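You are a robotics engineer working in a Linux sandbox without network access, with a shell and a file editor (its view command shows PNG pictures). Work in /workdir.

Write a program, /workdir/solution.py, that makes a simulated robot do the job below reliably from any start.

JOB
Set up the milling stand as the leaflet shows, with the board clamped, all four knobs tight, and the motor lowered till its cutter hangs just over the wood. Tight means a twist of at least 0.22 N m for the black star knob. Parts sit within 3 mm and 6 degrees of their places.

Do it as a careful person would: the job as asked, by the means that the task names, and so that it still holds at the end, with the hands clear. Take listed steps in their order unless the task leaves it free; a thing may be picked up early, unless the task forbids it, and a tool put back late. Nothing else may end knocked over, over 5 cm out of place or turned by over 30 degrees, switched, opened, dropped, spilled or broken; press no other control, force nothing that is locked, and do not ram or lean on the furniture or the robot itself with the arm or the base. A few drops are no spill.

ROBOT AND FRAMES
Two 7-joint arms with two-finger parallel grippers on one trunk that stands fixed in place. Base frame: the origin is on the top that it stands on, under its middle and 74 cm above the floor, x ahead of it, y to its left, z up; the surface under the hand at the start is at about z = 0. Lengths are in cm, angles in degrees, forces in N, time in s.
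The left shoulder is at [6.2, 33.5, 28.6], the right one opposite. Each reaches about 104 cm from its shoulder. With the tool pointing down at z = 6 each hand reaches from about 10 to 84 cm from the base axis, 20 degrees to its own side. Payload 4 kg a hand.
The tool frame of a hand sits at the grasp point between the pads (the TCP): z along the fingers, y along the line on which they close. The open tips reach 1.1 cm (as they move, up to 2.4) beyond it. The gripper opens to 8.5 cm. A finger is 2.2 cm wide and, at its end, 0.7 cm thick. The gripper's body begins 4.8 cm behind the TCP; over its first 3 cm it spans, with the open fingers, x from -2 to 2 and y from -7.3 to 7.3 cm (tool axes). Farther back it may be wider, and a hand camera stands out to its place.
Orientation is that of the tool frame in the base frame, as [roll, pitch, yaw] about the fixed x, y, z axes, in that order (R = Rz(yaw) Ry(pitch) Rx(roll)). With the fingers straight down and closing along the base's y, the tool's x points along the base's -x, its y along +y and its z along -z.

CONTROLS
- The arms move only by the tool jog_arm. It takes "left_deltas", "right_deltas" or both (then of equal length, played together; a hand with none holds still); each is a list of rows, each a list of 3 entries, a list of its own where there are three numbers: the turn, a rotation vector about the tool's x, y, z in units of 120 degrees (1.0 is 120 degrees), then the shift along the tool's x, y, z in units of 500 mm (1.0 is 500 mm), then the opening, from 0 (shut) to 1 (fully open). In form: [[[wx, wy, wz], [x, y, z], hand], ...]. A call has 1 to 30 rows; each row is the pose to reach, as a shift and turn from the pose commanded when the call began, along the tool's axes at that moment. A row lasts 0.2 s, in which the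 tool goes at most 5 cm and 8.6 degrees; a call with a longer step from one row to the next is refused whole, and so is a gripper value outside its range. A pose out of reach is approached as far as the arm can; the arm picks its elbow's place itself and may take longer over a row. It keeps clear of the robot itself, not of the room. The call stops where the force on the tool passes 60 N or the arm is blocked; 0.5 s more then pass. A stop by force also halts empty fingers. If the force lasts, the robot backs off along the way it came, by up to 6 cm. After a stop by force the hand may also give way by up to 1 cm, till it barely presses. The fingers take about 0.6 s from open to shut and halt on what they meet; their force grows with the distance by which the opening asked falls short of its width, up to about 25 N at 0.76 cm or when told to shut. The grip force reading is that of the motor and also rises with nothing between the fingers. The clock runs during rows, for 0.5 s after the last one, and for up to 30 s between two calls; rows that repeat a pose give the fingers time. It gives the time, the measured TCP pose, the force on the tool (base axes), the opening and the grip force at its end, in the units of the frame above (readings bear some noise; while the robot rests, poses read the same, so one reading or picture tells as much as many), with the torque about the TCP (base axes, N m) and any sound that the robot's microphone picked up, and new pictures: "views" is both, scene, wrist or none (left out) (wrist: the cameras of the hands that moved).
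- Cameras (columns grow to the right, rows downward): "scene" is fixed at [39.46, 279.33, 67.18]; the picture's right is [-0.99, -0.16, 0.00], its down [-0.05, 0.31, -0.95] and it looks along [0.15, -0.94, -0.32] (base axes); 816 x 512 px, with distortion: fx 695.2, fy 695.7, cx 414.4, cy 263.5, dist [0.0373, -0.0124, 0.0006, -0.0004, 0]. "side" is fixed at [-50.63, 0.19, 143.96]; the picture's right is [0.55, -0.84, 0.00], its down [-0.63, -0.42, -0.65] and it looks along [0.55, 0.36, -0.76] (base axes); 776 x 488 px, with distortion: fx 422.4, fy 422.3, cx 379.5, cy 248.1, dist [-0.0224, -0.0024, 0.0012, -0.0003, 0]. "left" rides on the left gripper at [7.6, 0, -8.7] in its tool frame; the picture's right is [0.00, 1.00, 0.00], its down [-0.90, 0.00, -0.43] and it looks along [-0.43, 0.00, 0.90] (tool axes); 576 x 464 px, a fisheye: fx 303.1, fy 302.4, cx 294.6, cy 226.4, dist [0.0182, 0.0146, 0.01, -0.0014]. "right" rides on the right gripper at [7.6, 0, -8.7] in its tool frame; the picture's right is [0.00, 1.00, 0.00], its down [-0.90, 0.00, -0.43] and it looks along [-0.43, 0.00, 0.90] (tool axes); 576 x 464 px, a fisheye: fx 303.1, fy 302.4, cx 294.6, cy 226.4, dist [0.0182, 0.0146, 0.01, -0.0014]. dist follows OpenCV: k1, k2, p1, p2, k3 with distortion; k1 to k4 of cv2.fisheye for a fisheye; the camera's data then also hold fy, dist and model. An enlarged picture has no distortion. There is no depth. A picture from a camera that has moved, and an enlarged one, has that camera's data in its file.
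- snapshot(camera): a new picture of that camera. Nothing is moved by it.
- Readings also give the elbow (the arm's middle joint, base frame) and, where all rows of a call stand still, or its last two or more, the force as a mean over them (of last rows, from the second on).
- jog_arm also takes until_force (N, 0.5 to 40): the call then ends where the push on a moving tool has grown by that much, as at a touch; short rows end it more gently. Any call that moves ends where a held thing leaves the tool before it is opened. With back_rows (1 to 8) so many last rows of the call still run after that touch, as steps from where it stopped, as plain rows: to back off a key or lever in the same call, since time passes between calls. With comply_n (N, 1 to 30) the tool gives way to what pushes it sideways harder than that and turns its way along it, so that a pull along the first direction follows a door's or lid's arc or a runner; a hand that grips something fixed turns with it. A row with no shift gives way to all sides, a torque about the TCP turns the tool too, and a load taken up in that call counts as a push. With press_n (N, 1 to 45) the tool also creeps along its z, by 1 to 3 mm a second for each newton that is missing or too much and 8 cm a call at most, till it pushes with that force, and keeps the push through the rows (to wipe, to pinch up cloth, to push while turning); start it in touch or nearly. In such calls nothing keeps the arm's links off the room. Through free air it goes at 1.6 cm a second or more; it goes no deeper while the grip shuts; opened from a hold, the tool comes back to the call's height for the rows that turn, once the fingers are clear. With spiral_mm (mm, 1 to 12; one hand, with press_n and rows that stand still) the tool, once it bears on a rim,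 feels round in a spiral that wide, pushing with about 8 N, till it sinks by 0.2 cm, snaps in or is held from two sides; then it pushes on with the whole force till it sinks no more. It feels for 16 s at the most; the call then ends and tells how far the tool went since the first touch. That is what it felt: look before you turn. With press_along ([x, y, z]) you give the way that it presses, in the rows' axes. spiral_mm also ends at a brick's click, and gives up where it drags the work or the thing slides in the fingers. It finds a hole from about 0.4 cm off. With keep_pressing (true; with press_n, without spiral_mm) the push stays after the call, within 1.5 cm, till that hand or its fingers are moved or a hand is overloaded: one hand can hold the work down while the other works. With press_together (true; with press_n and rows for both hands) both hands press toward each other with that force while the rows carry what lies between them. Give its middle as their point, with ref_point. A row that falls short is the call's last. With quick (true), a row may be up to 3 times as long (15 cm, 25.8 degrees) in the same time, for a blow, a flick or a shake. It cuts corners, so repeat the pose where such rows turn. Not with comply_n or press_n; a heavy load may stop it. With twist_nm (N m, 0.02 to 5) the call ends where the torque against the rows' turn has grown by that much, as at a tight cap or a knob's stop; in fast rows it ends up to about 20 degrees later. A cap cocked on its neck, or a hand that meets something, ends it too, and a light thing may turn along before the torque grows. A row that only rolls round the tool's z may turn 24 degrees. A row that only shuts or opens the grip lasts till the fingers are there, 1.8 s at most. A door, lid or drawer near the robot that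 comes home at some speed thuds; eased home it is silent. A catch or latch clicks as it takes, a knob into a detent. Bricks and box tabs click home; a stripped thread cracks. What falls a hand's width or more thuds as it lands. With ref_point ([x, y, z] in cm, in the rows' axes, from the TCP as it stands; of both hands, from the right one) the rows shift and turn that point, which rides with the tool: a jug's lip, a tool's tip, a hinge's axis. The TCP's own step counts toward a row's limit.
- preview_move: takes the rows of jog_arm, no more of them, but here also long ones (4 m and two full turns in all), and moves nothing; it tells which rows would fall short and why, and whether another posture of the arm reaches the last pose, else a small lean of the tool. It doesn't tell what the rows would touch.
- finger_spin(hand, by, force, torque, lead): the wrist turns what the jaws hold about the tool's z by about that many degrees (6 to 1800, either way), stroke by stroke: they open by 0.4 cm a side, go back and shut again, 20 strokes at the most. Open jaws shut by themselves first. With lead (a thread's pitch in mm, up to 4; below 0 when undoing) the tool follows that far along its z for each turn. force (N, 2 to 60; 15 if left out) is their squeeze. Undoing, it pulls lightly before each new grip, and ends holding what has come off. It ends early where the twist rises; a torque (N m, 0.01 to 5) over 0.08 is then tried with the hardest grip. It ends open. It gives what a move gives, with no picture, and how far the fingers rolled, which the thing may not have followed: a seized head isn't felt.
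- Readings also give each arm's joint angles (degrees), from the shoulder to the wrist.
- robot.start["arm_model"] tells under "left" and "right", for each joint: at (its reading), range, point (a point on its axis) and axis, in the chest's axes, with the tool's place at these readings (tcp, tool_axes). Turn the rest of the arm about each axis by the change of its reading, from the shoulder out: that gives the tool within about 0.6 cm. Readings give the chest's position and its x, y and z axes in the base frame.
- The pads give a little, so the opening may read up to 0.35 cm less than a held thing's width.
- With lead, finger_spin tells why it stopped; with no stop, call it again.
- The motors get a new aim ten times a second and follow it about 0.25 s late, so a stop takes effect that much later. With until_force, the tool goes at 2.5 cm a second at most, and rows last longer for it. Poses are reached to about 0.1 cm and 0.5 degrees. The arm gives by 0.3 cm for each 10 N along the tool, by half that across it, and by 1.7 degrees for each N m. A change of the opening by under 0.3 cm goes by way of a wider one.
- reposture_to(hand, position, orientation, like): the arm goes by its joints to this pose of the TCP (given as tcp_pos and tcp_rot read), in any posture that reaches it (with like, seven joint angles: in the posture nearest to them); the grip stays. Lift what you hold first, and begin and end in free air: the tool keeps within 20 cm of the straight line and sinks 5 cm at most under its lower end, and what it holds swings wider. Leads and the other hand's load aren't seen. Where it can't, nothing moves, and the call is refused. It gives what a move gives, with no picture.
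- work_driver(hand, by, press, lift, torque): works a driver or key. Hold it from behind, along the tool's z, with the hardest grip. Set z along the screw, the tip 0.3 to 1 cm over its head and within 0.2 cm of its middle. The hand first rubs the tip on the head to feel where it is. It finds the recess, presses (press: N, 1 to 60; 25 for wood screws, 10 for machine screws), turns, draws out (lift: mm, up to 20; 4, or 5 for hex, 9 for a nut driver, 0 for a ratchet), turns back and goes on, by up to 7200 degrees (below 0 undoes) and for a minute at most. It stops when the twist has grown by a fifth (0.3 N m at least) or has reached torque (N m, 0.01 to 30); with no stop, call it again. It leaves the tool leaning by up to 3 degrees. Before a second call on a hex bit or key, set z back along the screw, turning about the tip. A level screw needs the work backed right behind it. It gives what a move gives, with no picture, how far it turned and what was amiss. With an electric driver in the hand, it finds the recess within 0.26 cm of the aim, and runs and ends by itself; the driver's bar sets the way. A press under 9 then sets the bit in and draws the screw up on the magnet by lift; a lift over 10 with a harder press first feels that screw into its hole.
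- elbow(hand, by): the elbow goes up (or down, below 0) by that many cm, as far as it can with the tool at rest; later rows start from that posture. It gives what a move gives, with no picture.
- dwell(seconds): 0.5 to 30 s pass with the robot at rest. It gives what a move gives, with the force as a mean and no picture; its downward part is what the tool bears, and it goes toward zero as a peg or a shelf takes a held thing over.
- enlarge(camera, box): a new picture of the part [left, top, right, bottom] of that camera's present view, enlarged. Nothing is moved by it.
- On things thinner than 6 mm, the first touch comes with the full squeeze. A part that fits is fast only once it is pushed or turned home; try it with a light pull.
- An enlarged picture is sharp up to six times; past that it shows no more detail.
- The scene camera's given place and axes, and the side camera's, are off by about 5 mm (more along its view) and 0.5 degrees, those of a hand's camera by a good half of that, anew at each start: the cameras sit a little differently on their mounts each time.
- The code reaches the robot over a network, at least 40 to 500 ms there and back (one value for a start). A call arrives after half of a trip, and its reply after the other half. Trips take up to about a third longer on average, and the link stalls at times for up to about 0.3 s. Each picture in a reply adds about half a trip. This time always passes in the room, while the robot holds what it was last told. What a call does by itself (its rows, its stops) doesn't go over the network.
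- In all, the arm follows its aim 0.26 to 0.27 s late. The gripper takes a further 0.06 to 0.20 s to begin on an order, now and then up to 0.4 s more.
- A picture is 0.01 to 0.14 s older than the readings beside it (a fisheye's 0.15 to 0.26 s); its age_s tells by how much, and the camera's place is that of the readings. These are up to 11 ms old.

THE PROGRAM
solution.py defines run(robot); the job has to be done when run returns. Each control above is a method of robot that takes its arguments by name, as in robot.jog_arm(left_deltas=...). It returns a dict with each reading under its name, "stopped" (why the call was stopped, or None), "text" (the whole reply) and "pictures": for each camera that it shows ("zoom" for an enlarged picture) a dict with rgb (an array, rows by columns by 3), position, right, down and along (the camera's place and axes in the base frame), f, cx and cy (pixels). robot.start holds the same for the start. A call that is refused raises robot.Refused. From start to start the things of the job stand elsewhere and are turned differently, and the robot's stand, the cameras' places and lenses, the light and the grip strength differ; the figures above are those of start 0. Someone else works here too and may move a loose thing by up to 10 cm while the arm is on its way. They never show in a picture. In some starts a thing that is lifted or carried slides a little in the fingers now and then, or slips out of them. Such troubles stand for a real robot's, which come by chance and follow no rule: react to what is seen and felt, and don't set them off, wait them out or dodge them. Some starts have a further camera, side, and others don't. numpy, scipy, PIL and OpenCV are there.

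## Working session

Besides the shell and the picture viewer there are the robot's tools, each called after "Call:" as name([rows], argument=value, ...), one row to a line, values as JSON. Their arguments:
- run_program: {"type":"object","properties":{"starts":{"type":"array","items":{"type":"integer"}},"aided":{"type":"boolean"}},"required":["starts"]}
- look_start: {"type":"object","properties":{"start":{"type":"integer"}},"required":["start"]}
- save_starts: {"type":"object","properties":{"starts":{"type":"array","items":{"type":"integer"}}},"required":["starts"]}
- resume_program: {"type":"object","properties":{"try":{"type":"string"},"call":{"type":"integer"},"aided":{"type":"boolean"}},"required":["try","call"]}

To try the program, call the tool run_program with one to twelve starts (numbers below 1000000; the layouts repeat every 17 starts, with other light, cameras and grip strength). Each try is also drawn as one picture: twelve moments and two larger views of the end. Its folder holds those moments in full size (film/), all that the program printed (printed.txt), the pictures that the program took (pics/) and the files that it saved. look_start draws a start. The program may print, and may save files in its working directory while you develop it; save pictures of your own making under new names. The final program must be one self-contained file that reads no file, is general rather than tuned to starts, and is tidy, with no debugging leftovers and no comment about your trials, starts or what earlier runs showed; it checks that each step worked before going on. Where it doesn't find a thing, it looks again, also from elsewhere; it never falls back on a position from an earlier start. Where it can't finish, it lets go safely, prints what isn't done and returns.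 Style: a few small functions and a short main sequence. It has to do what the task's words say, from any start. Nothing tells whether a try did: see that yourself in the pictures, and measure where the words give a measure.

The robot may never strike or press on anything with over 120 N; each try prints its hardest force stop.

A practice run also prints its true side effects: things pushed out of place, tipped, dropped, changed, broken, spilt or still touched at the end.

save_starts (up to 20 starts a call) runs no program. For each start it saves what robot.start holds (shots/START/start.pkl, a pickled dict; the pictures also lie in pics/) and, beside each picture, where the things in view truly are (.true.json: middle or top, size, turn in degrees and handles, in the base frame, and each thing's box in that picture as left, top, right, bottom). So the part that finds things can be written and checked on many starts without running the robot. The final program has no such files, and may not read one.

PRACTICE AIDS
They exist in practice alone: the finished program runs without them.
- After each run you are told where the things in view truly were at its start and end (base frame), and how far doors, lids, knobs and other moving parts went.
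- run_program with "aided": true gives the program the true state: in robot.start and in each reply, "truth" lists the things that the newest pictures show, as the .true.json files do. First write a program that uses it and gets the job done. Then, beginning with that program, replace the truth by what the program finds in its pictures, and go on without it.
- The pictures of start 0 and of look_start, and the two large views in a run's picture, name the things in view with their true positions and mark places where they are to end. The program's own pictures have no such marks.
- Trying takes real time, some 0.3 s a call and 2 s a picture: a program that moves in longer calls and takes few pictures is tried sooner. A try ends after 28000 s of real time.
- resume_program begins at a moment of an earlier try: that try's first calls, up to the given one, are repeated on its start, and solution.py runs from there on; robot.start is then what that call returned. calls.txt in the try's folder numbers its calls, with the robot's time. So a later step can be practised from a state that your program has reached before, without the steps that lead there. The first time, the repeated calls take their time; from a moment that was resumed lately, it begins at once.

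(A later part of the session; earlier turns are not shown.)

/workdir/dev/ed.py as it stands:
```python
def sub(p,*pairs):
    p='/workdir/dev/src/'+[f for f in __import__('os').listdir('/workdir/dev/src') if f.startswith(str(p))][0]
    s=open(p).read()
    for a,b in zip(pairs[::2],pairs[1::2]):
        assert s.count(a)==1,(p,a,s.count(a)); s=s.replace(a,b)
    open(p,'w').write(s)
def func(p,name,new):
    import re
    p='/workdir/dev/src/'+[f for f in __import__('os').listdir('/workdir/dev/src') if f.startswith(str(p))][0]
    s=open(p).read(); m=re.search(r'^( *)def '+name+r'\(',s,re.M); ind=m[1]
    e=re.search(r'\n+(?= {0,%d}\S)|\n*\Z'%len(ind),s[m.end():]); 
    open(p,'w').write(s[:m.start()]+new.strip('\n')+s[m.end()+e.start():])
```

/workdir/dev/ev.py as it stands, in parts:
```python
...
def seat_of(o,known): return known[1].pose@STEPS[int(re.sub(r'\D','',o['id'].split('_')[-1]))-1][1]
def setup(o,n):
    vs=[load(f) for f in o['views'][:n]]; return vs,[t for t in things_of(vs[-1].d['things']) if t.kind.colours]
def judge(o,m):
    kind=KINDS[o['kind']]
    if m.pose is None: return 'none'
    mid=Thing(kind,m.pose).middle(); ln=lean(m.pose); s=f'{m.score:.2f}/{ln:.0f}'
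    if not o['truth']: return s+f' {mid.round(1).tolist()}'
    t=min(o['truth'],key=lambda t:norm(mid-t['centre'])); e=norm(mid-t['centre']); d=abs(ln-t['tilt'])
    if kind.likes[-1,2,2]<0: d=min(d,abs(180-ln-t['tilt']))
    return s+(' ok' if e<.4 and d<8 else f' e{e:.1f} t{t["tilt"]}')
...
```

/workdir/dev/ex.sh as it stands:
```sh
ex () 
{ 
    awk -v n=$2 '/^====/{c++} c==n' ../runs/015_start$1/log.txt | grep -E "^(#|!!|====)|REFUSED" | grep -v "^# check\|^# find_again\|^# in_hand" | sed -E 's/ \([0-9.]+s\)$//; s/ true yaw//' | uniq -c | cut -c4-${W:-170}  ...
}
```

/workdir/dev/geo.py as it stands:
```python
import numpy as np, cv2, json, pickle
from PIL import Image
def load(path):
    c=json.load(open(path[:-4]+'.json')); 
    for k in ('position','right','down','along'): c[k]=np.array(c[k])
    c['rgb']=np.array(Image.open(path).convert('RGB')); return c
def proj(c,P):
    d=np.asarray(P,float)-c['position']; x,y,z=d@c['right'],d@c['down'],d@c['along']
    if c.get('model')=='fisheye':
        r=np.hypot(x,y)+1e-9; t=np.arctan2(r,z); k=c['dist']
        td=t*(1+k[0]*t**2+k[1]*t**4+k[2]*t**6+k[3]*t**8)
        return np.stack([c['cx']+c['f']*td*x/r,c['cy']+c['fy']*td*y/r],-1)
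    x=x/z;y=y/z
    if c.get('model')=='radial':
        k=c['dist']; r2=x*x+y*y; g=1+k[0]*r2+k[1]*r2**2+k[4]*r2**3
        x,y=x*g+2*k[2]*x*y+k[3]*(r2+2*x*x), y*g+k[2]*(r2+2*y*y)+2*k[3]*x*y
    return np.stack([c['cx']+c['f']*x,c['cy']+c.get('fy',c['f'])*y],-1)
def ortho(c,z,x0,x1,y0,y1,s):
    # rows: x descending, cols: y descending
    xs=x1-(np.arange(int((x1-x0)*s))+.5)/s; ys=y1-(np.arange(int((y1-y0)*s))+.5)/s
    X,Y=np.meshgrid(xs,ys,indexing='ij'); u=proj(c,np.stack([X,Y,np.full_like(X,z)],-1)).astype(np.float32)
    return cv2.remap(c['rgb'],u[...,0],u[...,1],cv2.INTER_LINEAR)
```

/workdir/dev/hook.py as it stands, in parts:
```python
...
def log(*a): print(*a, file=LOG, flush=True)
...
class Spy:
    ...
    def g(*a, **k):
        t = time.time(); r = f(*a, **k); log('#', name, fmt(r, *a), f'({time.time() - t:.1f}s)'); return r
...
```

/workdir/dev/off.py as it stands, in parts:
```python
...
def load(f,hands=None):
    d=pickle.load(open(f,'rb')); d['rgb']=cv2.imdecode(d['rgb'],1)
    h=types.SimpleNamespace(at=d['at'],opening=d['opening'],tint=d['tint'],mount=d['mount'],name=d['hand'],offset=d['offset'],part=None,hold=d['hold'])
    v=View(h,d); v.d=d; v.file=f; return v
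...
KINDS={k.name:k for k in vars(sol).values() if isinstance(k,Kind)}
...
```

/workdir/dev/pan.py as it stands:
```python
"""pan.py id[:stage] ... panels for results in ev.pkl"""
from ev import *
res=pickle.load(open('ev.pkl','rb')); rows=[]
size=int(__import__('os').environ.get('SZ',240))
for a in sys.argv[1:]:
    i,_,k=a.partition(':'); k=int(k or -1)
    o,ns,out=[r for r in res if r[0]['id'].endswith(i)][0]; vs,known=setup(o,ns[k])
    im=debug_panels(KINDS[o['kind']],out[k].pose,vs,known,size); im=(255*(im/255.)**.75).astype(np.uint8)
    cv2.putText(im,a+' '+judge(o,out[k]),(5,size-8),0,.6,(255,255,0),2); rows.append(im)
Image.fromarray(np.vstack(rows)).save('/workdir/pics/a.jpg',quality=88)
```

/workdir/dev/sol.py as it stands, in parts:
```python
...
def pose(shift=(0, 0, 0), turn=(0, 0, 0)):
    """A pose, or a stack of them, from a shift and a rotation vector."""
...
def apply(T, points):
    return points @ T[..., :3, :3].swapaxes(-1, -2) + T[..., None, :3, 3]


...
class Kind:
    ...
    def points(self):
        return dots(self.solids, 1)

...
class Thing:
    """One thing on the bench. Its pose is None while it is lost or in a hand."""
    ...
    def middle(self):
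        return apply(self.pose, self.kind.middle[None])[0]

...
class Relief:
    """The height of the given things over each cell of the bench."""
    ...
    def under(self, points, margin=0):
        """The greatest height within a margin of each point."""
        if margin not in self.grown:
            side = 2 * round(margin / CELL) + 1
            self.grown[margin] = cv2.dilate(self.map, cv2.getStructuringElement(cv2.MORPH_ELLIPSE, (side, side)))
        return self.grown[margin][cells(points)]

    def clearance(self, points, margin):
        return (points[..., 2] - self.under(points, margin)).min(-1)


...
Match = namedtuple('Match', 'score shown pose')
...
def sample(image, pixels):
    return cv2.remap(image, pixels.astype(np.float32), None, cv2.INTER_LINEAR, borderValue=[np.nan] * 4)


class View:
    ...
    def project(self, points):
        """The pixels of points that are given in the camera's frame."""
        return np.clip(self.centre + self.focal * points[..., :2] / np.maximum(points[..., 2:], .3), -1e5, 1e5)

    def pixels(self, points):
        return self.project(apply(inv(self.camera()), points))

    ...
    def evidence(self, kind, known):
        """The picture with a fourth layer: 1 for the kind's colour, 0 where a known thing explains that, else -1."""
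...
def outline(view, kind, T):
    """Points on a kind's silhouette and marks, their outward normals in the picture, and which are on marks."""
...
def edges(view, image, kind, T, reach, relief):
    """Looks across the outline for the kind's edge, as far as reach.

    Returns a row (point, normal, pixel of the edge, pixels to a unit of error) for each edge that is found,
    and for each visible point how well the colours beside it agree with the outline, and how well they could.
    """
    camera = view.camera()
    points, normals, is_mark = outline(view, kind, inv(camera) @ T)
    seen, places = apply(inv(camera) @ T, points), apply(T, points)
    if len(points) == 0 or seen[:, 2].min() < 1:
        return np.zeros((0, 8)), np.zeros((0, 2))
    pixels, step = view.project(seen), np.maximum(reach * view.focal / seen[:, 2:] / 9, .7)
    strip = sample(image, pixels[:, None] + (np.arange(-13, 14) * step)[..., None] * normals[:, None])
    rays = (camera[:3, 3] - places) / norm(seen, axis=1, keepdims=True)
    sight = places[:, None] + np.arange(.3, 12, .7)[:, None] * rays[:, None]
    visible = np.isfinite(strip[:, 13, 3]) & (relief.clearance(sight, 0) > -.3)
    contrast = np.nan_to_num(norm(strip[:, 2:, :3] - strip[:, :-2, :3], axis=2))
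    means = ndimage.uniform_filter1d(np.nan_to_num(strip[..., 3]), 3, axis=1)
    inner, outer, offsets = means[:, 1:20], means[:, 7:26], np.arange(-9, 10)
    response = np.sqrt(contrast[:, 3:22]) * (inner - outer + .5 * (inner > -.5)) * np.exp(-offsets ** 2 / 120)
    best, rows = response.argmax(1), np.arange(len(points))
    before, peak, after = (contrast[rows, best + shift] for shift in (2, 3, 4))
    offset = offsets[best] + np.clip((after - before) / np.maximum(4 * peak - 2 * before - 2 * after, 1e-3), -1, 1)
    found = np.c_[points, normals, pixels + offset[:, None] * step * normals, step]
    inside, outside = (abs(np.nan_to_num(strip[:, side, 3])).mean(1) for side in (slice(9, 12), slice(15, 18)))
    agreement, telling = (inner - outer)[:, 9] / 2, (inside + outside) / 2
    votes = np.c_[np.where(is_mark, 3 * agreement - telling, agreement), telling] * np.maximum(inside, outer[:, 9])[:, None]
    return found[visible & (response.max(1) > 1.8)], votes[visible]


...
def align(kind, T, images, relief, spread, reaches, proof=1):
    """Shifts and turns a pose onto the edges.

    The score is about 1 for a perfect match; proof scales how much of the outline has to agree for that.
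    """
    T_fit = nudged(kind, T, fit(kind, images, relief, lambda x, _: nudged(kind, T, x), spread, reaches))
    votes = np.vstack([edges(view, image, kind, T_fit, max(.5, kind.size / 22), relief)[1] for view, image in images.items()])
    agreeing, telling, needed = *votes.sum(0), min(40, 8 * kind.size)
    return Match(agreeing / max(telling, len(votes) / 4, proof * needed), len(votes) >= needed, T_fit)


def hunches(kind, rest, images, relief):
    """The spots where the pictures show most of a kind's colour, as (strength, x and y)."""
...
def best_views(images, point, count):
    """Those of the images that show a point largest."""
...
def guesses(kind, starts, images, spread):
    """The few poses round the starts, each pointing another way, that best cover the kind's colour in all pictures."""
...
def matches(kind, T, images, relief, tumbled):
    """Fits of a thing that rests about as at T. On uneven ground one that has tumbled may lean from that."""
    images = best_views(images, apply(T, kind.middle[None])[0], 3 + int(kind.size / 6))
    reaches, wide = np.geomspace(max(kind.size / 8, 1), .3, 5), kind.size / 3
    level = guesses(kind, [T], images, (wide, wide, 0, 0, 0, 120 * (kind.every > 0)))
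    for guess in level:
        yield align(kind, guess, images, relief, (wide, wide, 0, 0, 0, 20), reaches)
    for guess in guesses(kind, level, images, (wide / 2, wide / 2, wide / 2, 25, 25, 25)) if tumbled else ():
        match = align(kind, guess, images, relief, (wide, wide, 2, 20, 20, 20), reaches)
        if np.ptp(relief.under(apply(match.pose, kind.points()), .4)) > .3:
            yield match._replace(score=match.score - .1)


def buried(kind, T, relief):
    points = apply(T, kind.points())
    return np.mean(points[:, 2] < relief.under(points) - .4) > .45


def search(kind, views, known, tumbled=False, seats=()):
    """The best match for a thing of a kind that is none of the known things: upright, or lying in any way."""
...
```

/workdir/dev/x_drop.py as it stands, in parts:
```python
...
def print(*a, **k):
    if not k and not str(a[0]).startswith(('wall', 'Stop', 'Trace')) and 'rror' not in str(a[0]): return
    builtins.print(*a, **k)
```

View /workdir/pics/a.jpg

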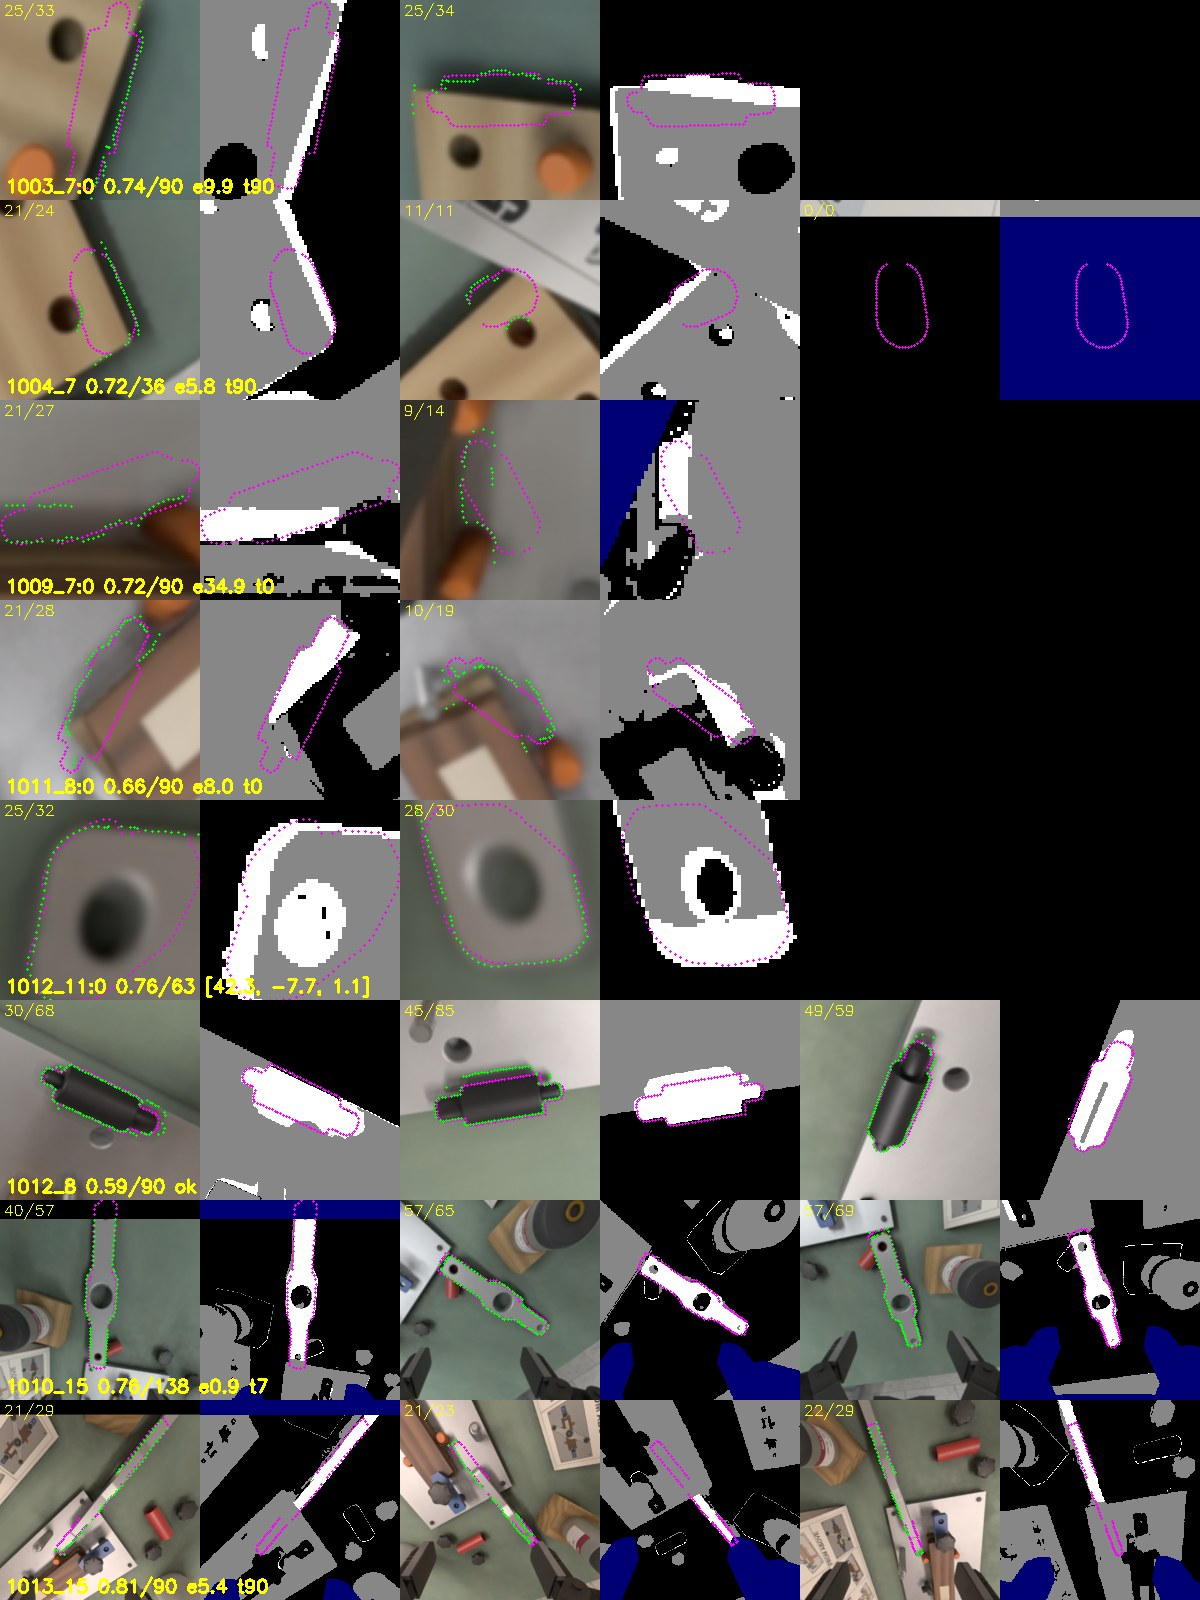

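```bash
cd /workdir/dev; export OMP_NUM_THREADS=1 OPENBLAS_NUM_THREADS=1; python3 - <<'EOF'
from ed import *
sub(3,'''    votes = np.c_[np.where(is_mark, 3 * agreement - telling, agreement), telling] * np.maximum(inside, outer[:, 9])[:, None]
''','''    by_colour = np.c_[np.where(is_mark, 3 * agreement - telling, agreement), telling, inner[:, 9] > .5]
    by_contrast = np.clip((contrast[:, 10:15].max(1, keepdims=True) - 4) / 8, 0, 1) * (.6, 0, 0) + (0, .6, 0)
    votes = by_contrast + (by_colour - by_contrast) * np.maximum(inside, outer[:, 9])[:, None]
''','np.zeros((0, 2))','np.zeros((0, 3))',
'''    and for each visible point how well the colours beside it agree with the outline, and how well they could.''',
'''    and for each visible point how well the picture agrees with it, how well it could, and if the colour is the kind's.''',
'''    agreeing, telling, needed = *votes.sum(0), min(40, 8 * kind.size)
    return Match(agreeing / max(telling, len(votes) / 4, proof * needed), len(votes) >= needed, T_fit)''',
'''    agreeing, telling, coloured, needed = *votes.sum(0), min(40, 8 * kind.size)
    score = agreeing / max(telling, proof * needed) * min(1, 5 * coloured / (len(votes) + 1))
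    return Match(score, len(votes) >= needed, T_fit)''',
'''    for guess in guesses(kind, level, images, (wide / 2, wide / 2, wide / 2, 25, 25, 25)) if tumbled else ():''',
'''    for guess in [level[0], *guesses(kind, level, images, (wide / 2, wide / 2, wide / 2, 25, 25, 25))] if tumbled else ():''')
EOF
time python3 ev.py '(1003_7|1004_7|1006_7|1008_8|1009_7|1012_8|1012_11|1011_8|1014_8|1006_15|1007_15|1009_15|1008_18|1010_15|1011_18|1013_15|1013_12|1008_11) '
```

```text
1003_7 post | 0.71/90 e9.9 t90 7s | 0.91/90 e37.5 t16 12s
1004_7 post | 0.73/90 e28.4 t90 6s | 0.73/36 e5.8 t90 13s
1006_15 brid | 0.60/0 e45.7 t180 5s | 0.95/0 ok 4s
1008_8 post | 0.83/90 e0.9 t114 2s | 0.70/0 e21.9 t114 12s
1008_11 knob | 0.76/58 [32.5, -8.6, 1.5] 9s | 0.76/58 [32.6, -8.7, 1.5] 12s
1009_15 brid | 0.85/3 ok 2s | 0.19/0 e21.5 t0 1s
1010_15 brid | 0.74/0 e2.1 t7 3s | 0.76/138 e0.9 t7 7s
1011_18 moto | 0.56/45 e3.8 t93 8s | 0.71/90 e0.4 t93 18s
1012_8 post | 0.81/90 ok 3s | 0.62/0 e17.0 t90 16s
1012_11 knob | 0.77/117 [28.6, 36.6, 3.6] 9s | 0.77/117 [28.6, 36.6, 3.6] 12s
1013_12 knob | 0.60/90 [34.1, -3.4, 3.8] 9s | 0.60/90 [34.1, -3.4, 3.8] 12s
1013_15 brid | 1.00/90 e0.6 t90 1s | 0.82/90 e5.4 t90 4s
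18 cases
real	2m25.733s
user	4m27.259s
sys	0m7.268s
```

```bash
cd /workdir/dev; export OMP_NUM_THREADS=1 OPENBLAS_NUM_THREADS=1; SZ=200 python3 pan.py 1003_7 1004_7:0 1008_8 1012_8 1012_11 1006_15:0 1009_15:0 1009_15 1013_12
```

```text
(no output)
```

View /workdir/pics/a.jpg

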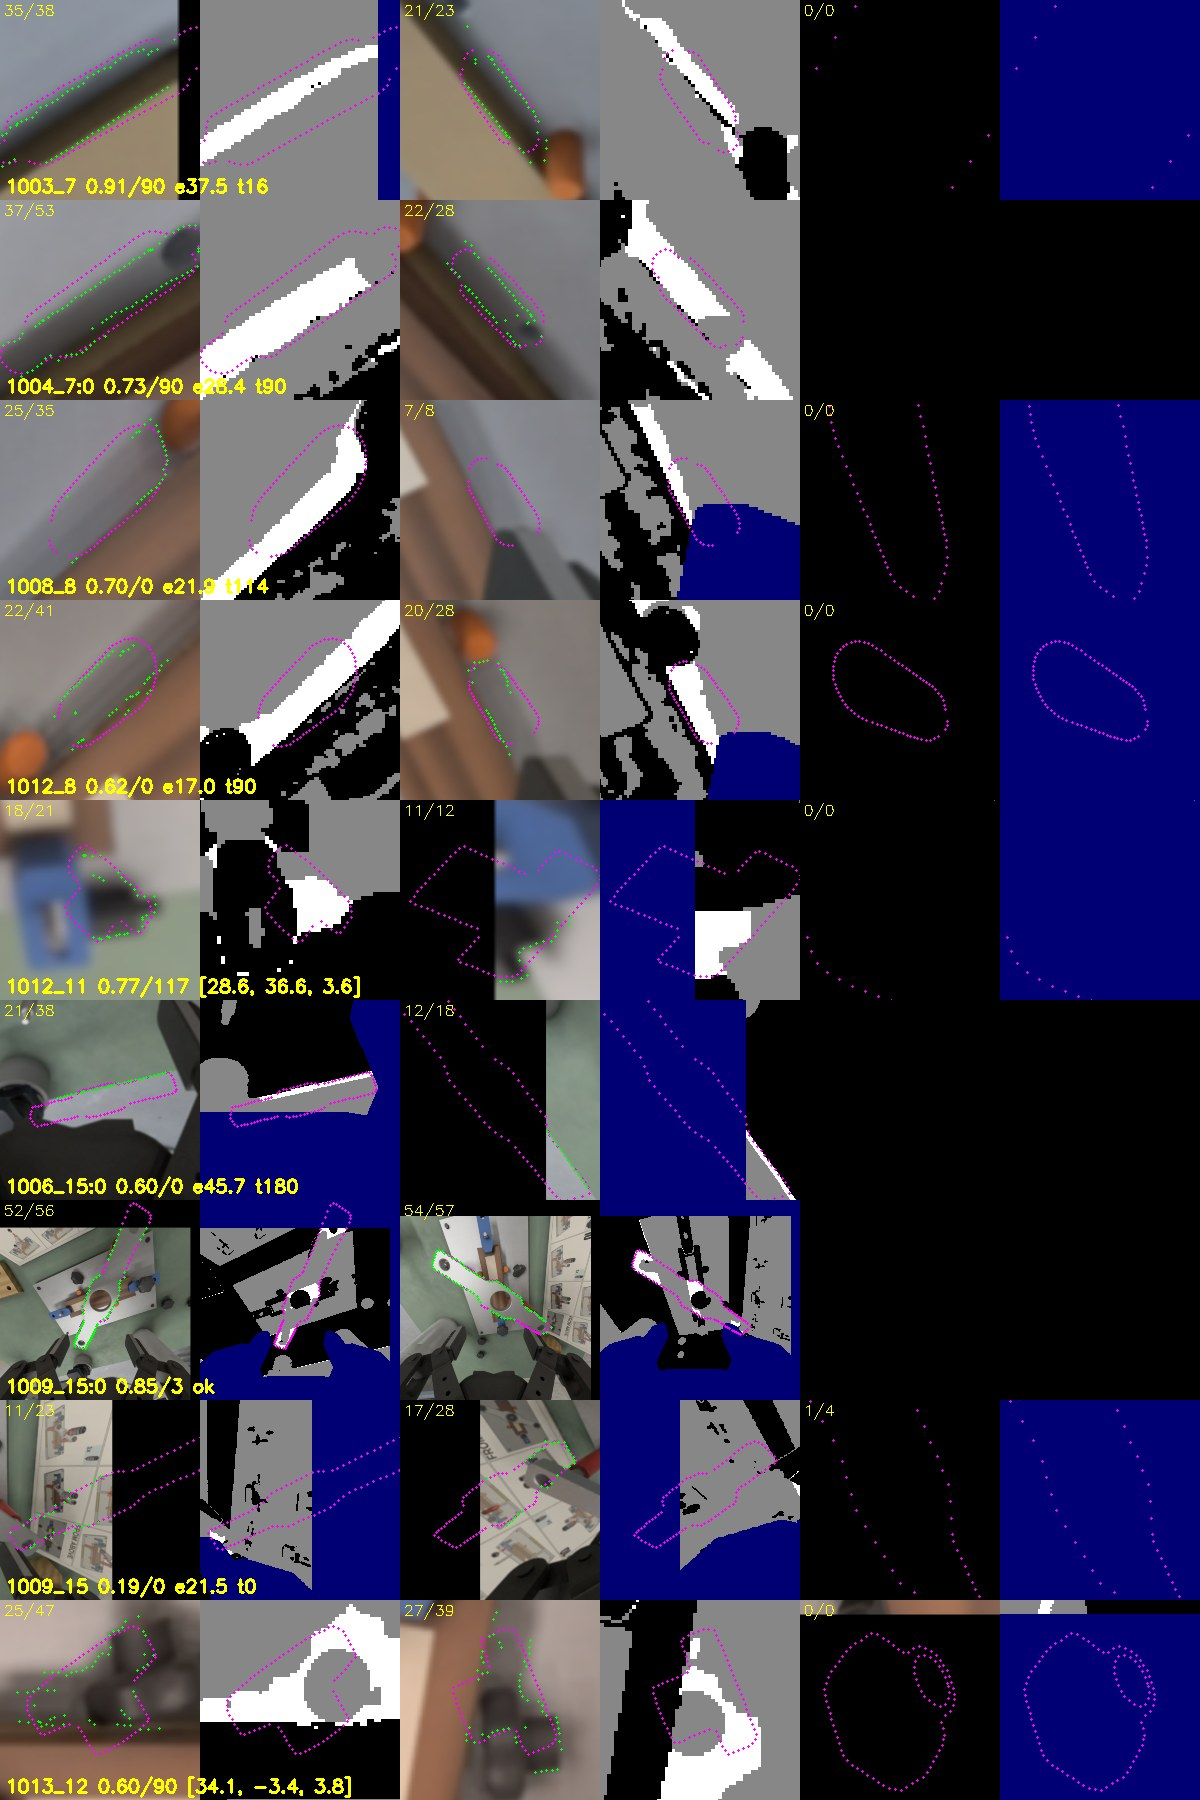

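```bash
cd /workdir/dev; export OMP_NUM_THREADS=1 OPENBLAS_NUM_THREADS=1; cat > collect.py <<'EOF'
from ev import *
def raw(kind,T,images,relief):
    out=[]
    for view,image in images.items():
        camera=view.camera(); points,normals,is_mark=outline(view,kind,inv(camera)@T)
        seen,places=apply(inv(camera)@T,points),apply(T,points)
        if len(points)==0 or seen[:,2].min()<1: continue
        reach=max(.5,kind.size/22); pixels,step=view.project(seen),np.maximum(reach*view.focal/seen[:,2:]/9,.7)
        strip=sample(image,pixels[:,None]+(np.arange(-8,9)*step)[...,None]*normals[:,None])
        def vis(places):
            d=camera[:3,3]-places; rays=d/norm(d,axis=1,keepdims=True)
            return relief.clearance(places[:,None]+np.arange(.3,12,.7)[:,None]*rays[:,None],0)>-.3
        ok=np.isfinite(strip[:,8,3])&vis(places)
        P=apply(T,np.random.default_rng(0).choice(kind.points(),100)*.85+kind.middle*.15); ins=sample(image,view.pixels(P)[None])[0]; iv=np.isfinite(ins[:,3])&vis(P)
        light=view.rgb.max(2); tab=view.colours['table']
        out.append(dict(strip=strip[ok].astype(np.float16),mark=is_mark[ok],n=len(points),step=step[ok,0],inside=ins[iv].astype(np.float16),table=np.median(light[tab]) if tab.mean()>.1 else 95,scale=view.focal/seen[:,2].mean()))
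    return out
def one(a):
    o,n=a; kind=KINDS[o['kind']]; vs,known=setup(o,n); relief=Relief(known); images={v:v.evidence(kind,known) for v in vs}
    found=list(matches(kind,seat_of(o,known),images,relief,True))
    rows=sorted((row for rest in kind.rests for row in hunches(kind,rest,images,relief)),key=lambda row:-row[0])
    for spot in [spot for i,(_,spot) in enumerate(rows) if all(norm(spot-other)>1 for _,other in rows[:i])][:5]:
        for rest in kind.rests: found+=matches(kind,pose(np.r_[spot-apply(rest,kind.middle[None])[0,:2],relief.under(spot)])@rest,images,relief,True)
    found=sorted((m for m in found if not buried(kind,m.pose,relief)),key=lambda m:-m.score); keep=[]
    for m in found:
        mid=Thing(kind,m.pose).middle()
        if all(norm(mid-k['mid'])>.3 or abs(m.pose[:3,2]@k['pose'][:3,2]-1)>.02 for k in keep) and (len(keep)<10 or ' ok' in judge(o,m)):
            keep.append(dict(mid=mid,pose=m.pose,score=m.score,judge=judge(o,m),raw=raw(kind,m.pose,best_views(images,mid,3+int(kind.size/6)),relief)))
    return dict(o=o,n=n,matches=keep)
if __name__=='__main__':
    from multiprocessing import Pool
    sel=[o for o in S if o['id'].startswith('015')]
    easy=[o for o in sel if not re.search('post|knob|bridge|motor',o['kind'])][::3]
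    sel=[o for o in sel if re.search('post|knob|bridge|motor',o['kind'])]+easy
    pickle.dump(Pool(2).map(one,[(o,n) for o in sel for n in (2,5)],1),open('collect.pkl','wb'))
EOF
time python3 collect.py
```

```text
Still running in the background as job /tmp/bash_jobs.1000/1d08671128ce (pid 6698).
```

```bash
cd /workdir/dev; source ex.sh; W=200; echo E1; ex 1006 13 8; echo E2; ex 1007 1 12; echo E3; ex 1011 1 12; grep -B6 -m1 Traceback ../runs/015_start1003/log.txt | cut -c1-220; grep -B6 -m1 Traceback ../runs/015_start1004/log.txt | cut -c1-220
```

```text
E1
   1 ==== depth sleeve -> [20.63, -11.82, 2.0] hd -0.2 lean 0.0
   1 # plan depth sleeve right cost 2.8 tilt 0 at [ 14.8 -60.9   6.9] grip [0.  0.  6.9] w 2.8 to seat
   1 !! MISHAP the depth sleeve was DROPPED on purpose
   1 # search depth sleeve 0.86 [38.27, -25.21, 3.4] hd -21.8 lean 90.0 err [-0.07, -0.03, -0.0] 159.0 tilt 90
   1 # search depth sleeve 0.93 [35.39, -32.39, 3.4] hd 158.4 lean 90.0 err [-0.07, 0.04, -0.0] 159.0 tilt 90
   1 # plan NONE
   1 # plan_drag depth sleeve right [36.83, -29.58, 7.05] hd -90.0 lean 160.0 by [ 2.6 -1.5  0. ]
   1 # search depth sleeve 0.88 [35.64, -32.63, 3.4] hd 160.9 lean 90.0 err [-0.08, -0.04, -0.0] 161.0 tilt 90
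E2
   1 ==== stop peg -> [34.4, -14.72, 2.0] hd -0.4 lean 0.0
   1 # plan stop peg left cost 3.2 tilt 0 at [45.6 15.6  5.3] grip [0.  0.  2.9] w 1.8 to seat
   1 !! MISHAP the stop peg was DROPPED on purpose
   1 # search stop peg 0.95 [47.8, 11.83, 0.9] hd -74.5 lean 90.0 err [-0.12, 0.05, 0.0] 106.0 tilt 90
   1 # search stop peg 0.80 [47.84, 11.81, 0.9] hd -73.6 lean 90.0 err [-0.08, 0.03, 0.0] 106.0 tilt 90
   1 # plan NONE
   1 # plan_drag stop peg right [46.81, 10.92, 4.05] hd 60.0 lean 160.0 by [-1.5 -2.6  0. ]
   1 # search stop peg 0.96 [47.9, 11.71, 0.9] hd -75.1 lean 90.0 err [-0.02, 0.05, 0.0] 105.0 tilt 90
   1 # search stop peg 0.93 [47.82, 11.7, 0.9] hd -74.8 lean 90.0 err [-0.11, 0.03, 0.0] 105.0 tilt 90
   1 # plan NONE
   1 # plan_drag stop peg right [47.19, 11.53, 4.2] hd 180.0 lean 180.0 by [-2.6 -1.5  0. ]
   1 # search stop peg 0.96 [46.99, 11.48, 0.9] hd -74.9 lean 90.0 err [-0.04, 0.01, 0.0] 106.0 tilt 90
E3
   1 ==== stop peg -> [34.16, 15.13, 2.0] hd -0.7 lean 0.0
   1 # plan stop peg left cost 3.4 tilt 0 at [48.7 50.9  5.3] grip [0.  0.  2.9] w 1.8 to seat
   1 !! MISHAP the stop peg was DROPPED on purpose
   1 # search stop peg 0.93 [42.43, 15.34, 0.9] hd 28.1 lean 90.0 err [-0.17, -0.03, 0.0] -155.0 tilt 90
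   1 # search stop peg 0.92 [42.52, 15.38, 0.9] hd 25.6 lean 90.0 err [-0.1, -0.01, 0.0] -155.0 tilt 90
   1 # plan NONE
   1 # plan_drag stop peg right [42.8, 14.79, 4.2] hd 180.0 lean 180.0 by [3. 0. 0.]
   1 # search stop peg 0.99 [43.75, 14.2, 0.9] hd 25.6 lean 90.0 err [0.13, 0.01, 0.0] 26.0 tilt 90
   1 # search stop peg 0.95 [43.74, 14.18, 0.9] hd 25.4 lean 90.0 err [0.12, -0.01, 0.0] 26.0 tilt 90
   1 # plan NONE
   1 # plan_drag stop peg left [44.02, 13.59, 4.2] hd -150.0 lean 180.0 by [ 1.5 -2.6  0. ]
   1 # search stop peg 0.93 [44.01, 13.27, 0.9] hd 25.6 lean 90.0 err [-0.11, -0.02, 0.0] 26.0 tilt 90
877 3147s l jog {'until_force': 5} [54.17, -31.35, 3.66] [179.9, -60.1, -29.9] F [-0.6, 0.0, 0.7] M [0.0, 0.01, 0.0] w 3.48 [63, 67, 0, 78, -57, -35, 33] stopped in row 1 (left hand): the force on the tool changed by as 
878 3149s l jog  [54.19, -31.34, 3.66] [-180.0, -60.1, -29.9] F [-0.3, -0.2, 0.0] M [0.0, -0.01, 0.04] w 4.36 [63, 67, 0, 78, -57, -35, 33]
879 3150s l jog  [54.06, -31.41, 11.57] [-179.9, -60.0, -30.1] F [0.4, 0.0, -0.1] M [0.0, -0.01, -0.02] w 4.36 [64, 58, 1, 80, -67, -30, 43]
880 3152s l jog  [54.09, -31.45, 11.61] [-180.0, -60.1, -30.0] F [0.5, -0.2, 0.1] M [-0.02, 0.0, -0.02] w 8.53 [64, 58, 1, 80, -67, -30, 43]
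!! MISHAP there is no free way
!! MISHAP there is no free way
Traceback (most recent call last):
766 2510s l jog {'until_force': 5} [53.71, -26.03, 2.65] [179.5, -60.3, -29.7] F [0.1, 0.7, 1.6] M [-0.04, 0.02, 0.03] w 4.01 [58, 65, -5, 89, -44, -42, 24] stopped in row 1 (left hand): the force on the tool changed by 
767 2511s l jog  [53.65, -25.96, 2.67] [179.9, -59.8, -30.0] F [-0.1, -0.9, -0.2] M [0.01, 0.0, -0.02] w 4.88 [58, 65, -4, 89, -45, -41, 24]
768 2512s l jog  [53.65, -26.05, 10.62] [179.9, -59.7, -30.1] F [0.2, -0.4, -0.1] M [0.01, 0.0, -0.02] w 4.88 [60, 55, -2, 91, -53, -35, 32]
769 2514s l jog  [53.7, -26.05, 10.63] [179.9, -59.8, -30.0] F [0.3, 0.0, -0.2] M [0.06, 0.0, -0.01] w 8.46 [59, 55, -2, 91, -53, -35, 32]
!! MISHAP there is no free way
!! MISHAP there is no free way
Traceback (most recent call last):
```

```bash
cd /workdir/dev; grep -n DRAG /tmp/015_start*.txt | python3 -c "
import sys,re
for l in sys.stdin:
    f,n,r=l.split(':',2); r=re.sub(r'<.*?>|SP\[.*?\]|spin|PRESS','',r); r=re.sub(r'S\S+ (S\S+)',r'\1',r); r=re.sub(r'\(e\d+t','(t',r); r=r.replace('!DROPPED on purpose!','DROP').replace('!of the fingers!','SLIP'); r=re.sub(' +',' ',r)
    print(f[-8:-4],int(n)-2,'FAIL' if 'FAILED' in r else 'ok',r.count('DRAG'),r.strip()[:130])"
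```

```text
1003 6 FAIL 11 hard boar: L15 D S.73/169(t169) DRAG REFUS.88/170(t169) S.81/169(t169) DRAG S.80/170(t168) DRAG S.80/168(t168) DRAG S.80/168(t168)
1003 9 ok 1 stra clam: L0 D S1.00/0(t0) DRAG S1.00/0(t0) L15 [228s]
1004 7 ok 2 heel post: L0 D S.74/29 L15 !the heel post! L15 !where it was! S.56/90(t90) DRAG S.74/90(t90) DRAG S.84/90(t90) L30 REFUSED REFUS.
1006 13 FAIL 11 dept slee: R0 D S.93/90(t90) DRAG S.91/90(t90) DRAG S.94/90(t90) DRAG S.93/90(t90) DRAG S.94/90(t90) DRAG S.93/90(t90) DRAG S.94/9
1007 1 FAIL 9 stop peg: L0 D S.80/90(t90) DRAG S.93/90(t90) DRAG S.94/90(t90) DRAG S.89/90(t90) L15>stage SLIP S.86/90(t90) DRAG S.86/90(t90) DR
1007 2 ok 2 stop peg: L0 D S.98/90(t90) DRAG S.98/90(t90) DRAG S.95/90(t90) L0>stage S.57/90(t90) L45 !arm was stopped! S.59/90(t90) L15>stage
1007 9 ok 3 stra clam: L0 D S.96/0(t0) DRAG S.90/0(t0) DRAG S.97/0(t0) DRAG S.96/0(t0) R0 [288s]
1007 10 ok 1 stra clam: L0 SLIP S1.00/0(t0) L15 D S.96/0(t0) DRAG S1.00/0(t0) R0 [225s]
1007 11 ok 1 star knob: L15>stage D S.79/58 DRAG S.89/58 L13>stage !arm was stopped! S.86/58 R13>stage R0 !where it was! R0 [380s]
1008 7 ok 1 heel post: L0 D S.79/90(t90) DRAG S.75/90(t90) R15>stage S.74/90(t90) L30 REFUSED REFUS.86/90 S.72/90(t90) L30 !not sit right! S.7
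1008 9 ok 1 stra clam: L0 D S.95/0(t180) DRAG S.93/0(t180) R30 [202s]
1008 12 ok 5 star knob: L0 D S.81/180(t180) DRAG S1.24/180(t180) DRAG S1.32/180(t180) DRAG S1.29/180(t180) DRAG S1.15/180(t180) DRAG S1.12/180(
1008 16 FAIL 2 star knob: R0 D S.88/180(t180) DRAG S.91/180(t180) L45>stage REFUS.74/58(t54) S.78/58(t54) R28>stage R0 !not sit right! S.74/58 S.
1010 6 FAIL 11 hard boar: L0 D S.99/27(t26) DRAG S1.00/27(t26) DRAG S1.00/27(t26) DRAG S1.00/27(t26) DRAG S1.00/27(t25) DRAG S1.00/27(t25) DRAG S
1010 17 ok 5 star knob: R30>stage D S.76/180 DRAG S.66/58(t54) DRAG S.93/58(t54) DRAG S.91/58(t54) DRAG S.90/58(t54) DRAG S.93/0(t0) L15>stage 
1011 1 FAIL 11 stop peg: L0 D S.92/90(t90) DRAG S.95/90(t90) DRAG S.96/90(t90) DRAG !arm was stopped! DRAG !arm was stopped! DRAG !arm was stoppe
1011 16 ok 1 star knob: R0 D S1.10/180 DRAG S1.24/180 L45>stage REFUS.71/58 S.65/0 R0 [378s]
1011 18 FAIL 3 mill moto: R0 D S.80/102 DRAG S.42/0 S.44/90 S.42/111 S.51/90 S.44/90 S.54/92 S.54/92 !arm was stopped! S.79/90 DRAG S.47/83 S.55/
1012 8 FAIL 1 heel post: L0 D S.60/0 DRAG S.73/90 !the heel post! !the heel post! !the heel post! !the heel post! !the heel post! !the heel post
1012 9 ok 1 stra clam: L0 D S.93/0(t0) DRAG S.96/0(t0) R45>stage R0 [244s]
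1012 17 FAIL 2 star knob: DRAG S.59/58(t0) DRAG S.69/90 !the star knob! !the star knob! !the star knob! !the star knob! !the star knob! !the star
1013 15 ok 1 moto brid: R0 D S.74/90(t90) DRAG S.86/8(t174) R8 [196s]
1014 6 FAIL 9 hard boar: R0 !fingers met something! R0 !where it was! S1.11/0(t0) R15 D S.71/180(t180) DRAG S.92/180(t180) DRAG S.88/180(t180) D
1014 9 ok 1 stra clam: L0 D S.98/0(t0) DRAG S1.00/0(t0) L0 !not sit right! L0 !not sit right! R0 !where it was! R0 [245s]
1014 12 ok 2 star knob: L0 D S.72/58 DRAG S.76/90 DRAG S.74/90(t90) R30>stage L0 [494s]
1014 18 FAIL 1 mill moto: R0 D S.54/90(t90) S.50/90(t90) S.72/58 L43 !where it was! L29 !where it was! L29 !the milling motor! L43 !where it was!
```

```bash
cd /workdir/dev; export OMP_NUM_THREADS=1 OPENBLAS_NUM_THREADS=1; cat > feat.py <<'EOF'
from off import *
import re
C=pickle.load(open('collect.pkl','rb'))
def label(c,m):
    j=m['judge']
    if c['o']['truth'] and c['o']['kind']!='star knob':
        if ' ok' in j: return 1
        return 0 if float(re.search(r' e(\S+)',j)[1])>3 else -1
    return -2
def feats(m):
    r=m['raw']
    if not r or sum(len(v['strip']) for v in r)==0: return None
    s=np.vstack([v['strip'] for v in r]).astype(float); mark=np.concatenate([v['mark'] for v in r]); ins=np.vstack([v['inside'] for v in r]).astype(float)
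    tab=np.concatenate([[v['table']]*len(v['inside']) for v in r])
    e=np.nan_to_num(s[...,3]); inner,outer=e[:,4:7].mean(1),e[:,10:13].mean(1)
    L=np.log(s[...,:3]+8); g=np.nan_to_num(norm(L[:,2:]-L[:,:-2],axis=2))   # 15 samples, centre 7
    peak=g[:,5:10].max(1); side=np.maximum(g[:,1:3].mean(1),g[:,12:14].mean(1))
    return dict(n=len(s),vis=len(s)/sum(v['n'] for v in r),inpos=(inner>.5).mean(),inneg=(inner<-.5).mean(),outpos=(outer>.5).mean(),
      edge=np.clip((peak-.06)/.1,0,1).mean(),crisp=np.clip((peak-side)/.06,0,1).mean(),crisp2=np.clip(peak/(side+.02)-1,0,1).mean(),
      pos=(ins[:,3]>.5).mean() if len(ins) else 0,neg=(ins[:,3]<-.5).mean() if len(ins) else 0,dark=np.median(ins[:,:3].max(1)/tab) if len(ins) else 1,score=m['score'])
if __name__=='__main__':
  for kinds in('post','bridge|motor','peg|sleeve|strap|board'):
    for lab in(1,0):
        F=[feats(m) for c in C if re.search(kinds,c['o']['kind']) for m in c['matches'] if label(c,m)==lab and (lab or m['score']>.45)]; F=[f for f in F if f]
        print(kinds,lab,len(F),' '.join(f"{k} "+'/'.join(f'{x:.2f}'.lstrip('0') if k!='n' else f'{x:.0f}' for x in np.percentile([f[k] for f in F],(5,50,95))) for k in F[0]))
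EOF
python3 feat.py
```

```text
post 1 68 n 108/174/371 vis .37/1.00/1.00 inpos .61/.78/.98 inneg .00/.03/.16 outpos .00/.08/.32 edge .92/.99/1.00 crisp .60/.82/.97 crisp2 .39/.70/.93 pos .69/.93/.99 neg .00/.01/.07 dark .27/.33/.40 score .54/.80/.95
post 0 262 n 53/102/204 vis .20/.51/1.00 inpos .21/.46/.76 inneg .00/.01/.11 outpos .01/.10/.21 edge .51/.79/.95 crisp .30/.55/.80 crisp2 .19/.43/.70 pos .29/.61/.91 neg .00/.03/.17 dark .33/.57/.87 score .49/.61/.78
bridge|motor 1 16 n 96/262/438 vis .59/.91/1.00 inpos .29/.60/.87 inneg .00/.02/.09 outpos .00/.05/.15 edge .90/.98/.99 crisp .77/.87/.97 crisp2 .66/.79/.93 pos .20/.69/.98 neg .00/.02/.16 dark .99/1.12/1.38 score .68/.83/.99
bridge|motor 0 52 n 57/112/395 vis .24/.70/.97 inpos .19/.40/.70 inneg .00/.04/.25 outpos .02/.08/.19 edge .55/.72/.91 crisp .46/.62/.81 crisp2 .37/.54/.77 pos .07/.33/.91 neg .00/.04/.21 dark .67/1.24/2.28 score .46/.54/.74
peg|sleeve|strap|board 1 83 n 121/247/626 vis .63/.98/1.00 inpos .75/.98/1.00 inneg .00/.00/.11 outpos .00/.00/.17 edge .95/1.00/1.00 crisp .66/.92/1.00 crisp2 .57/.84/.98 pos .84/.98/1.00 neg .00/.00/.07 dark .93/1.47/1.75 score .69/.96/1.07
peg|sleeve|strap|board 0 40 n 30/53/208 vis .11/.27/.80 inpos .26/.54/.87 inneg .00/.22/.39 outpos .00/.06/.16 edge .60/.87/.97 crisp .57/.75/.90 crisp2 .40/.66/.86 pos .41/.67/.91 neg .04/.21/.40 dark .50/.62/1.47 score .46/.54/.63
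```

```bash
cd /workdir/dev; export OMP_NUM_THREADS=1 OPENBLAS_NUM_THREADS=1; cat > feat2.py <<'EOF'
from feat import *
def sc(m,kind,mode):
    r=[v for v in m['raw']]
    if not r or sum(len(v['strip']) for v in r)==0: return 0
    s=np.vstack([v['strip'] for v in r]).astype(float); mark=np.concatenate([v['mark'] for v in r])
    e=np.nan_to_num(s[...,3]); inner,outer=e[:,4:7].mean(1),e[:,10:13].mean(1); inside,outside=abs(e[:,4:7]).mean(1),abs(e[:,10:13]).mean(1)
    L=np.log(s[...,:3]+8); g=np.nan_to_num(norm(L[:,2:]-L[:,:-2],axis=2)); peak=g[:,5:10].max(1); edge=np.clip((peak-.06)/.1,0,1)
    ag,te=(inner-outer)/2,(inside+outside)/2; ag=np.where(mark,3*ag-te,ag); w=np.maximum(inside,outer)
    need=min(40,8*kind.size); n=len(s); full=np.mean([v['n'] for v in r])
    col=(ag*w).sum()/max((te*w).sum(),n/4*mode.get('q',1),need)
    k=mode.get('k',0); out=col*edge.mean()**k
    if mode.get('v'): out*=min(1,n/(mode['v']*full))**.5
    if mode.get('p'): out*=min(1,(inner>.5).mean()/mode['p'])
    if mode.get('add'): out=(col+mode['add']*(1-4*(1-edge.mean())))/(1+mode['add'])*min(1,(inner>.5).mean()/.25)*min(1,n/(1.5*full))**.5
    return out
for mode in [{},dict(k=1),dict(k=2),dict(k=3),dict(k=2,v=1.5),dict(k=2,v=2),dict(k=3,v=2),dict(k=2,v=1.5,q=.6),dict(add=.5),dict(add=1)]:
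    txt=str(mode)
    for kinds in('post','bridge|motor','peg|sleeve|strap|board'):
        T=[];F=[];bad=0
        for c in C:
            if not re.search(kinds,c['o']['kind']): continue
            k=KINDS[c['o']['kind']]; t=[sc(m,k,mode) for m in c['matches'] if label(c,m)==1]; f=[sc(m,k,mode) for m in c['matches'] if label(c,m)==0]
            if t: T.append(max(t))
            if f: F.append(max(f))
            bad+=bool(t and f and max(f)>max(t))
        txt+=f" | T {np.percentile(T,(0,10,50)).round(2)} F {np.percentile(F,(50,90,100)).round(2)} {bad}"
    print(txt)
EOF
python3 feat2.py
```

```text
{} | T [0.49 0.58 0.79] F [0.58 0.83 0.85] 7 | T [0.61 0.65 0.86] F [0.55 0.75 0.85] 0 | T [0.65 0.92 0.99] F [0.27 0.63 0.84] 0
{'k': 1} | T [0.49 0.58 0.79] F [0.48 0.66 0.83] 2 | T [0.59 0.64 0.84] F [0.43 0.69 0.76] 0 | T [0.64 0.92 0.99] F [0.24 0.5  0.68] 0
{'k': 2} | T [0.49 0.58 0.78] F [0.43 0.61 0.82] 2 | T [0.58 0.62 0.76] F [0.36 0.63 0.68] 0 | T [0.63 0.92 0.99] F [0.16 0.46 0.55] 0
{'k': 3} | T [0.49 0.58 0.78] F [0.35 0.56 0.8 ] 1 | T [0.57 0.6  0.69] F [0.28 0.54 0.62] 0 | T [0.61 0.91 0.99] F [0.11 0.42 0.5 ] 0
{'k': 2, 'v': 1.5} | T [0.49 0.56 0.78] F [0.41 0.5  0.67] 0 | T [0.58 0.62 0.75] F [0.35 0.63 0.64] 0 | T [0.63 0.91 0.98] F [0.08 0.38 0.53] 0
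{'k': 2, 'v': 2} | T [0.43 0.51 0.78] F [0.36 0.49 0.58] 1 | T [0.58 0.61 0.71] F [0.34 0.56 0.63] 0 | T [0.63 0.88 0.98] F [0.08 0.33 0.49] 0
{'k': 3, 'v': 2} | T [0.43 0.51 0.78] F [0.29 0.45 0.57] 0 | T [0.57 0.59 0.68] F [0.27 0.5  0.54] 0 | T [0.61 0.88 0.98] F [0.05 0.28 0.41] 0
{'k': 2, 'v': 1.5, 'q': 0.6} | T [0.49 0.56 0.78] F [0.41 0.5  0.67] 0 | T [0.58 0.62 0.75] F [0.35 0.63 0.64] 0 | T [0.63 0.91 0.98] F [0.08 0.38 0.53] 0
{'add': 0.5} | T [0.66 0.7  0.86] F [0.51 0.61 0.71] 0 | T [0.71 0.73 0.83] F [0.44 0.71 0.74] 0 | T [0.74 0.94 0.99] F [0.11 0.47 0.62] 0
{'add': 1} | T [0.74 0.77 0.89] F [0.47 0.65 0.73] 0 | T [0.75 0.76 0.8 ] F [0.39 0.64 0.75] 0 | T [0.79 0.94 0.99] F [0.14 0.49 0.56] 0
```

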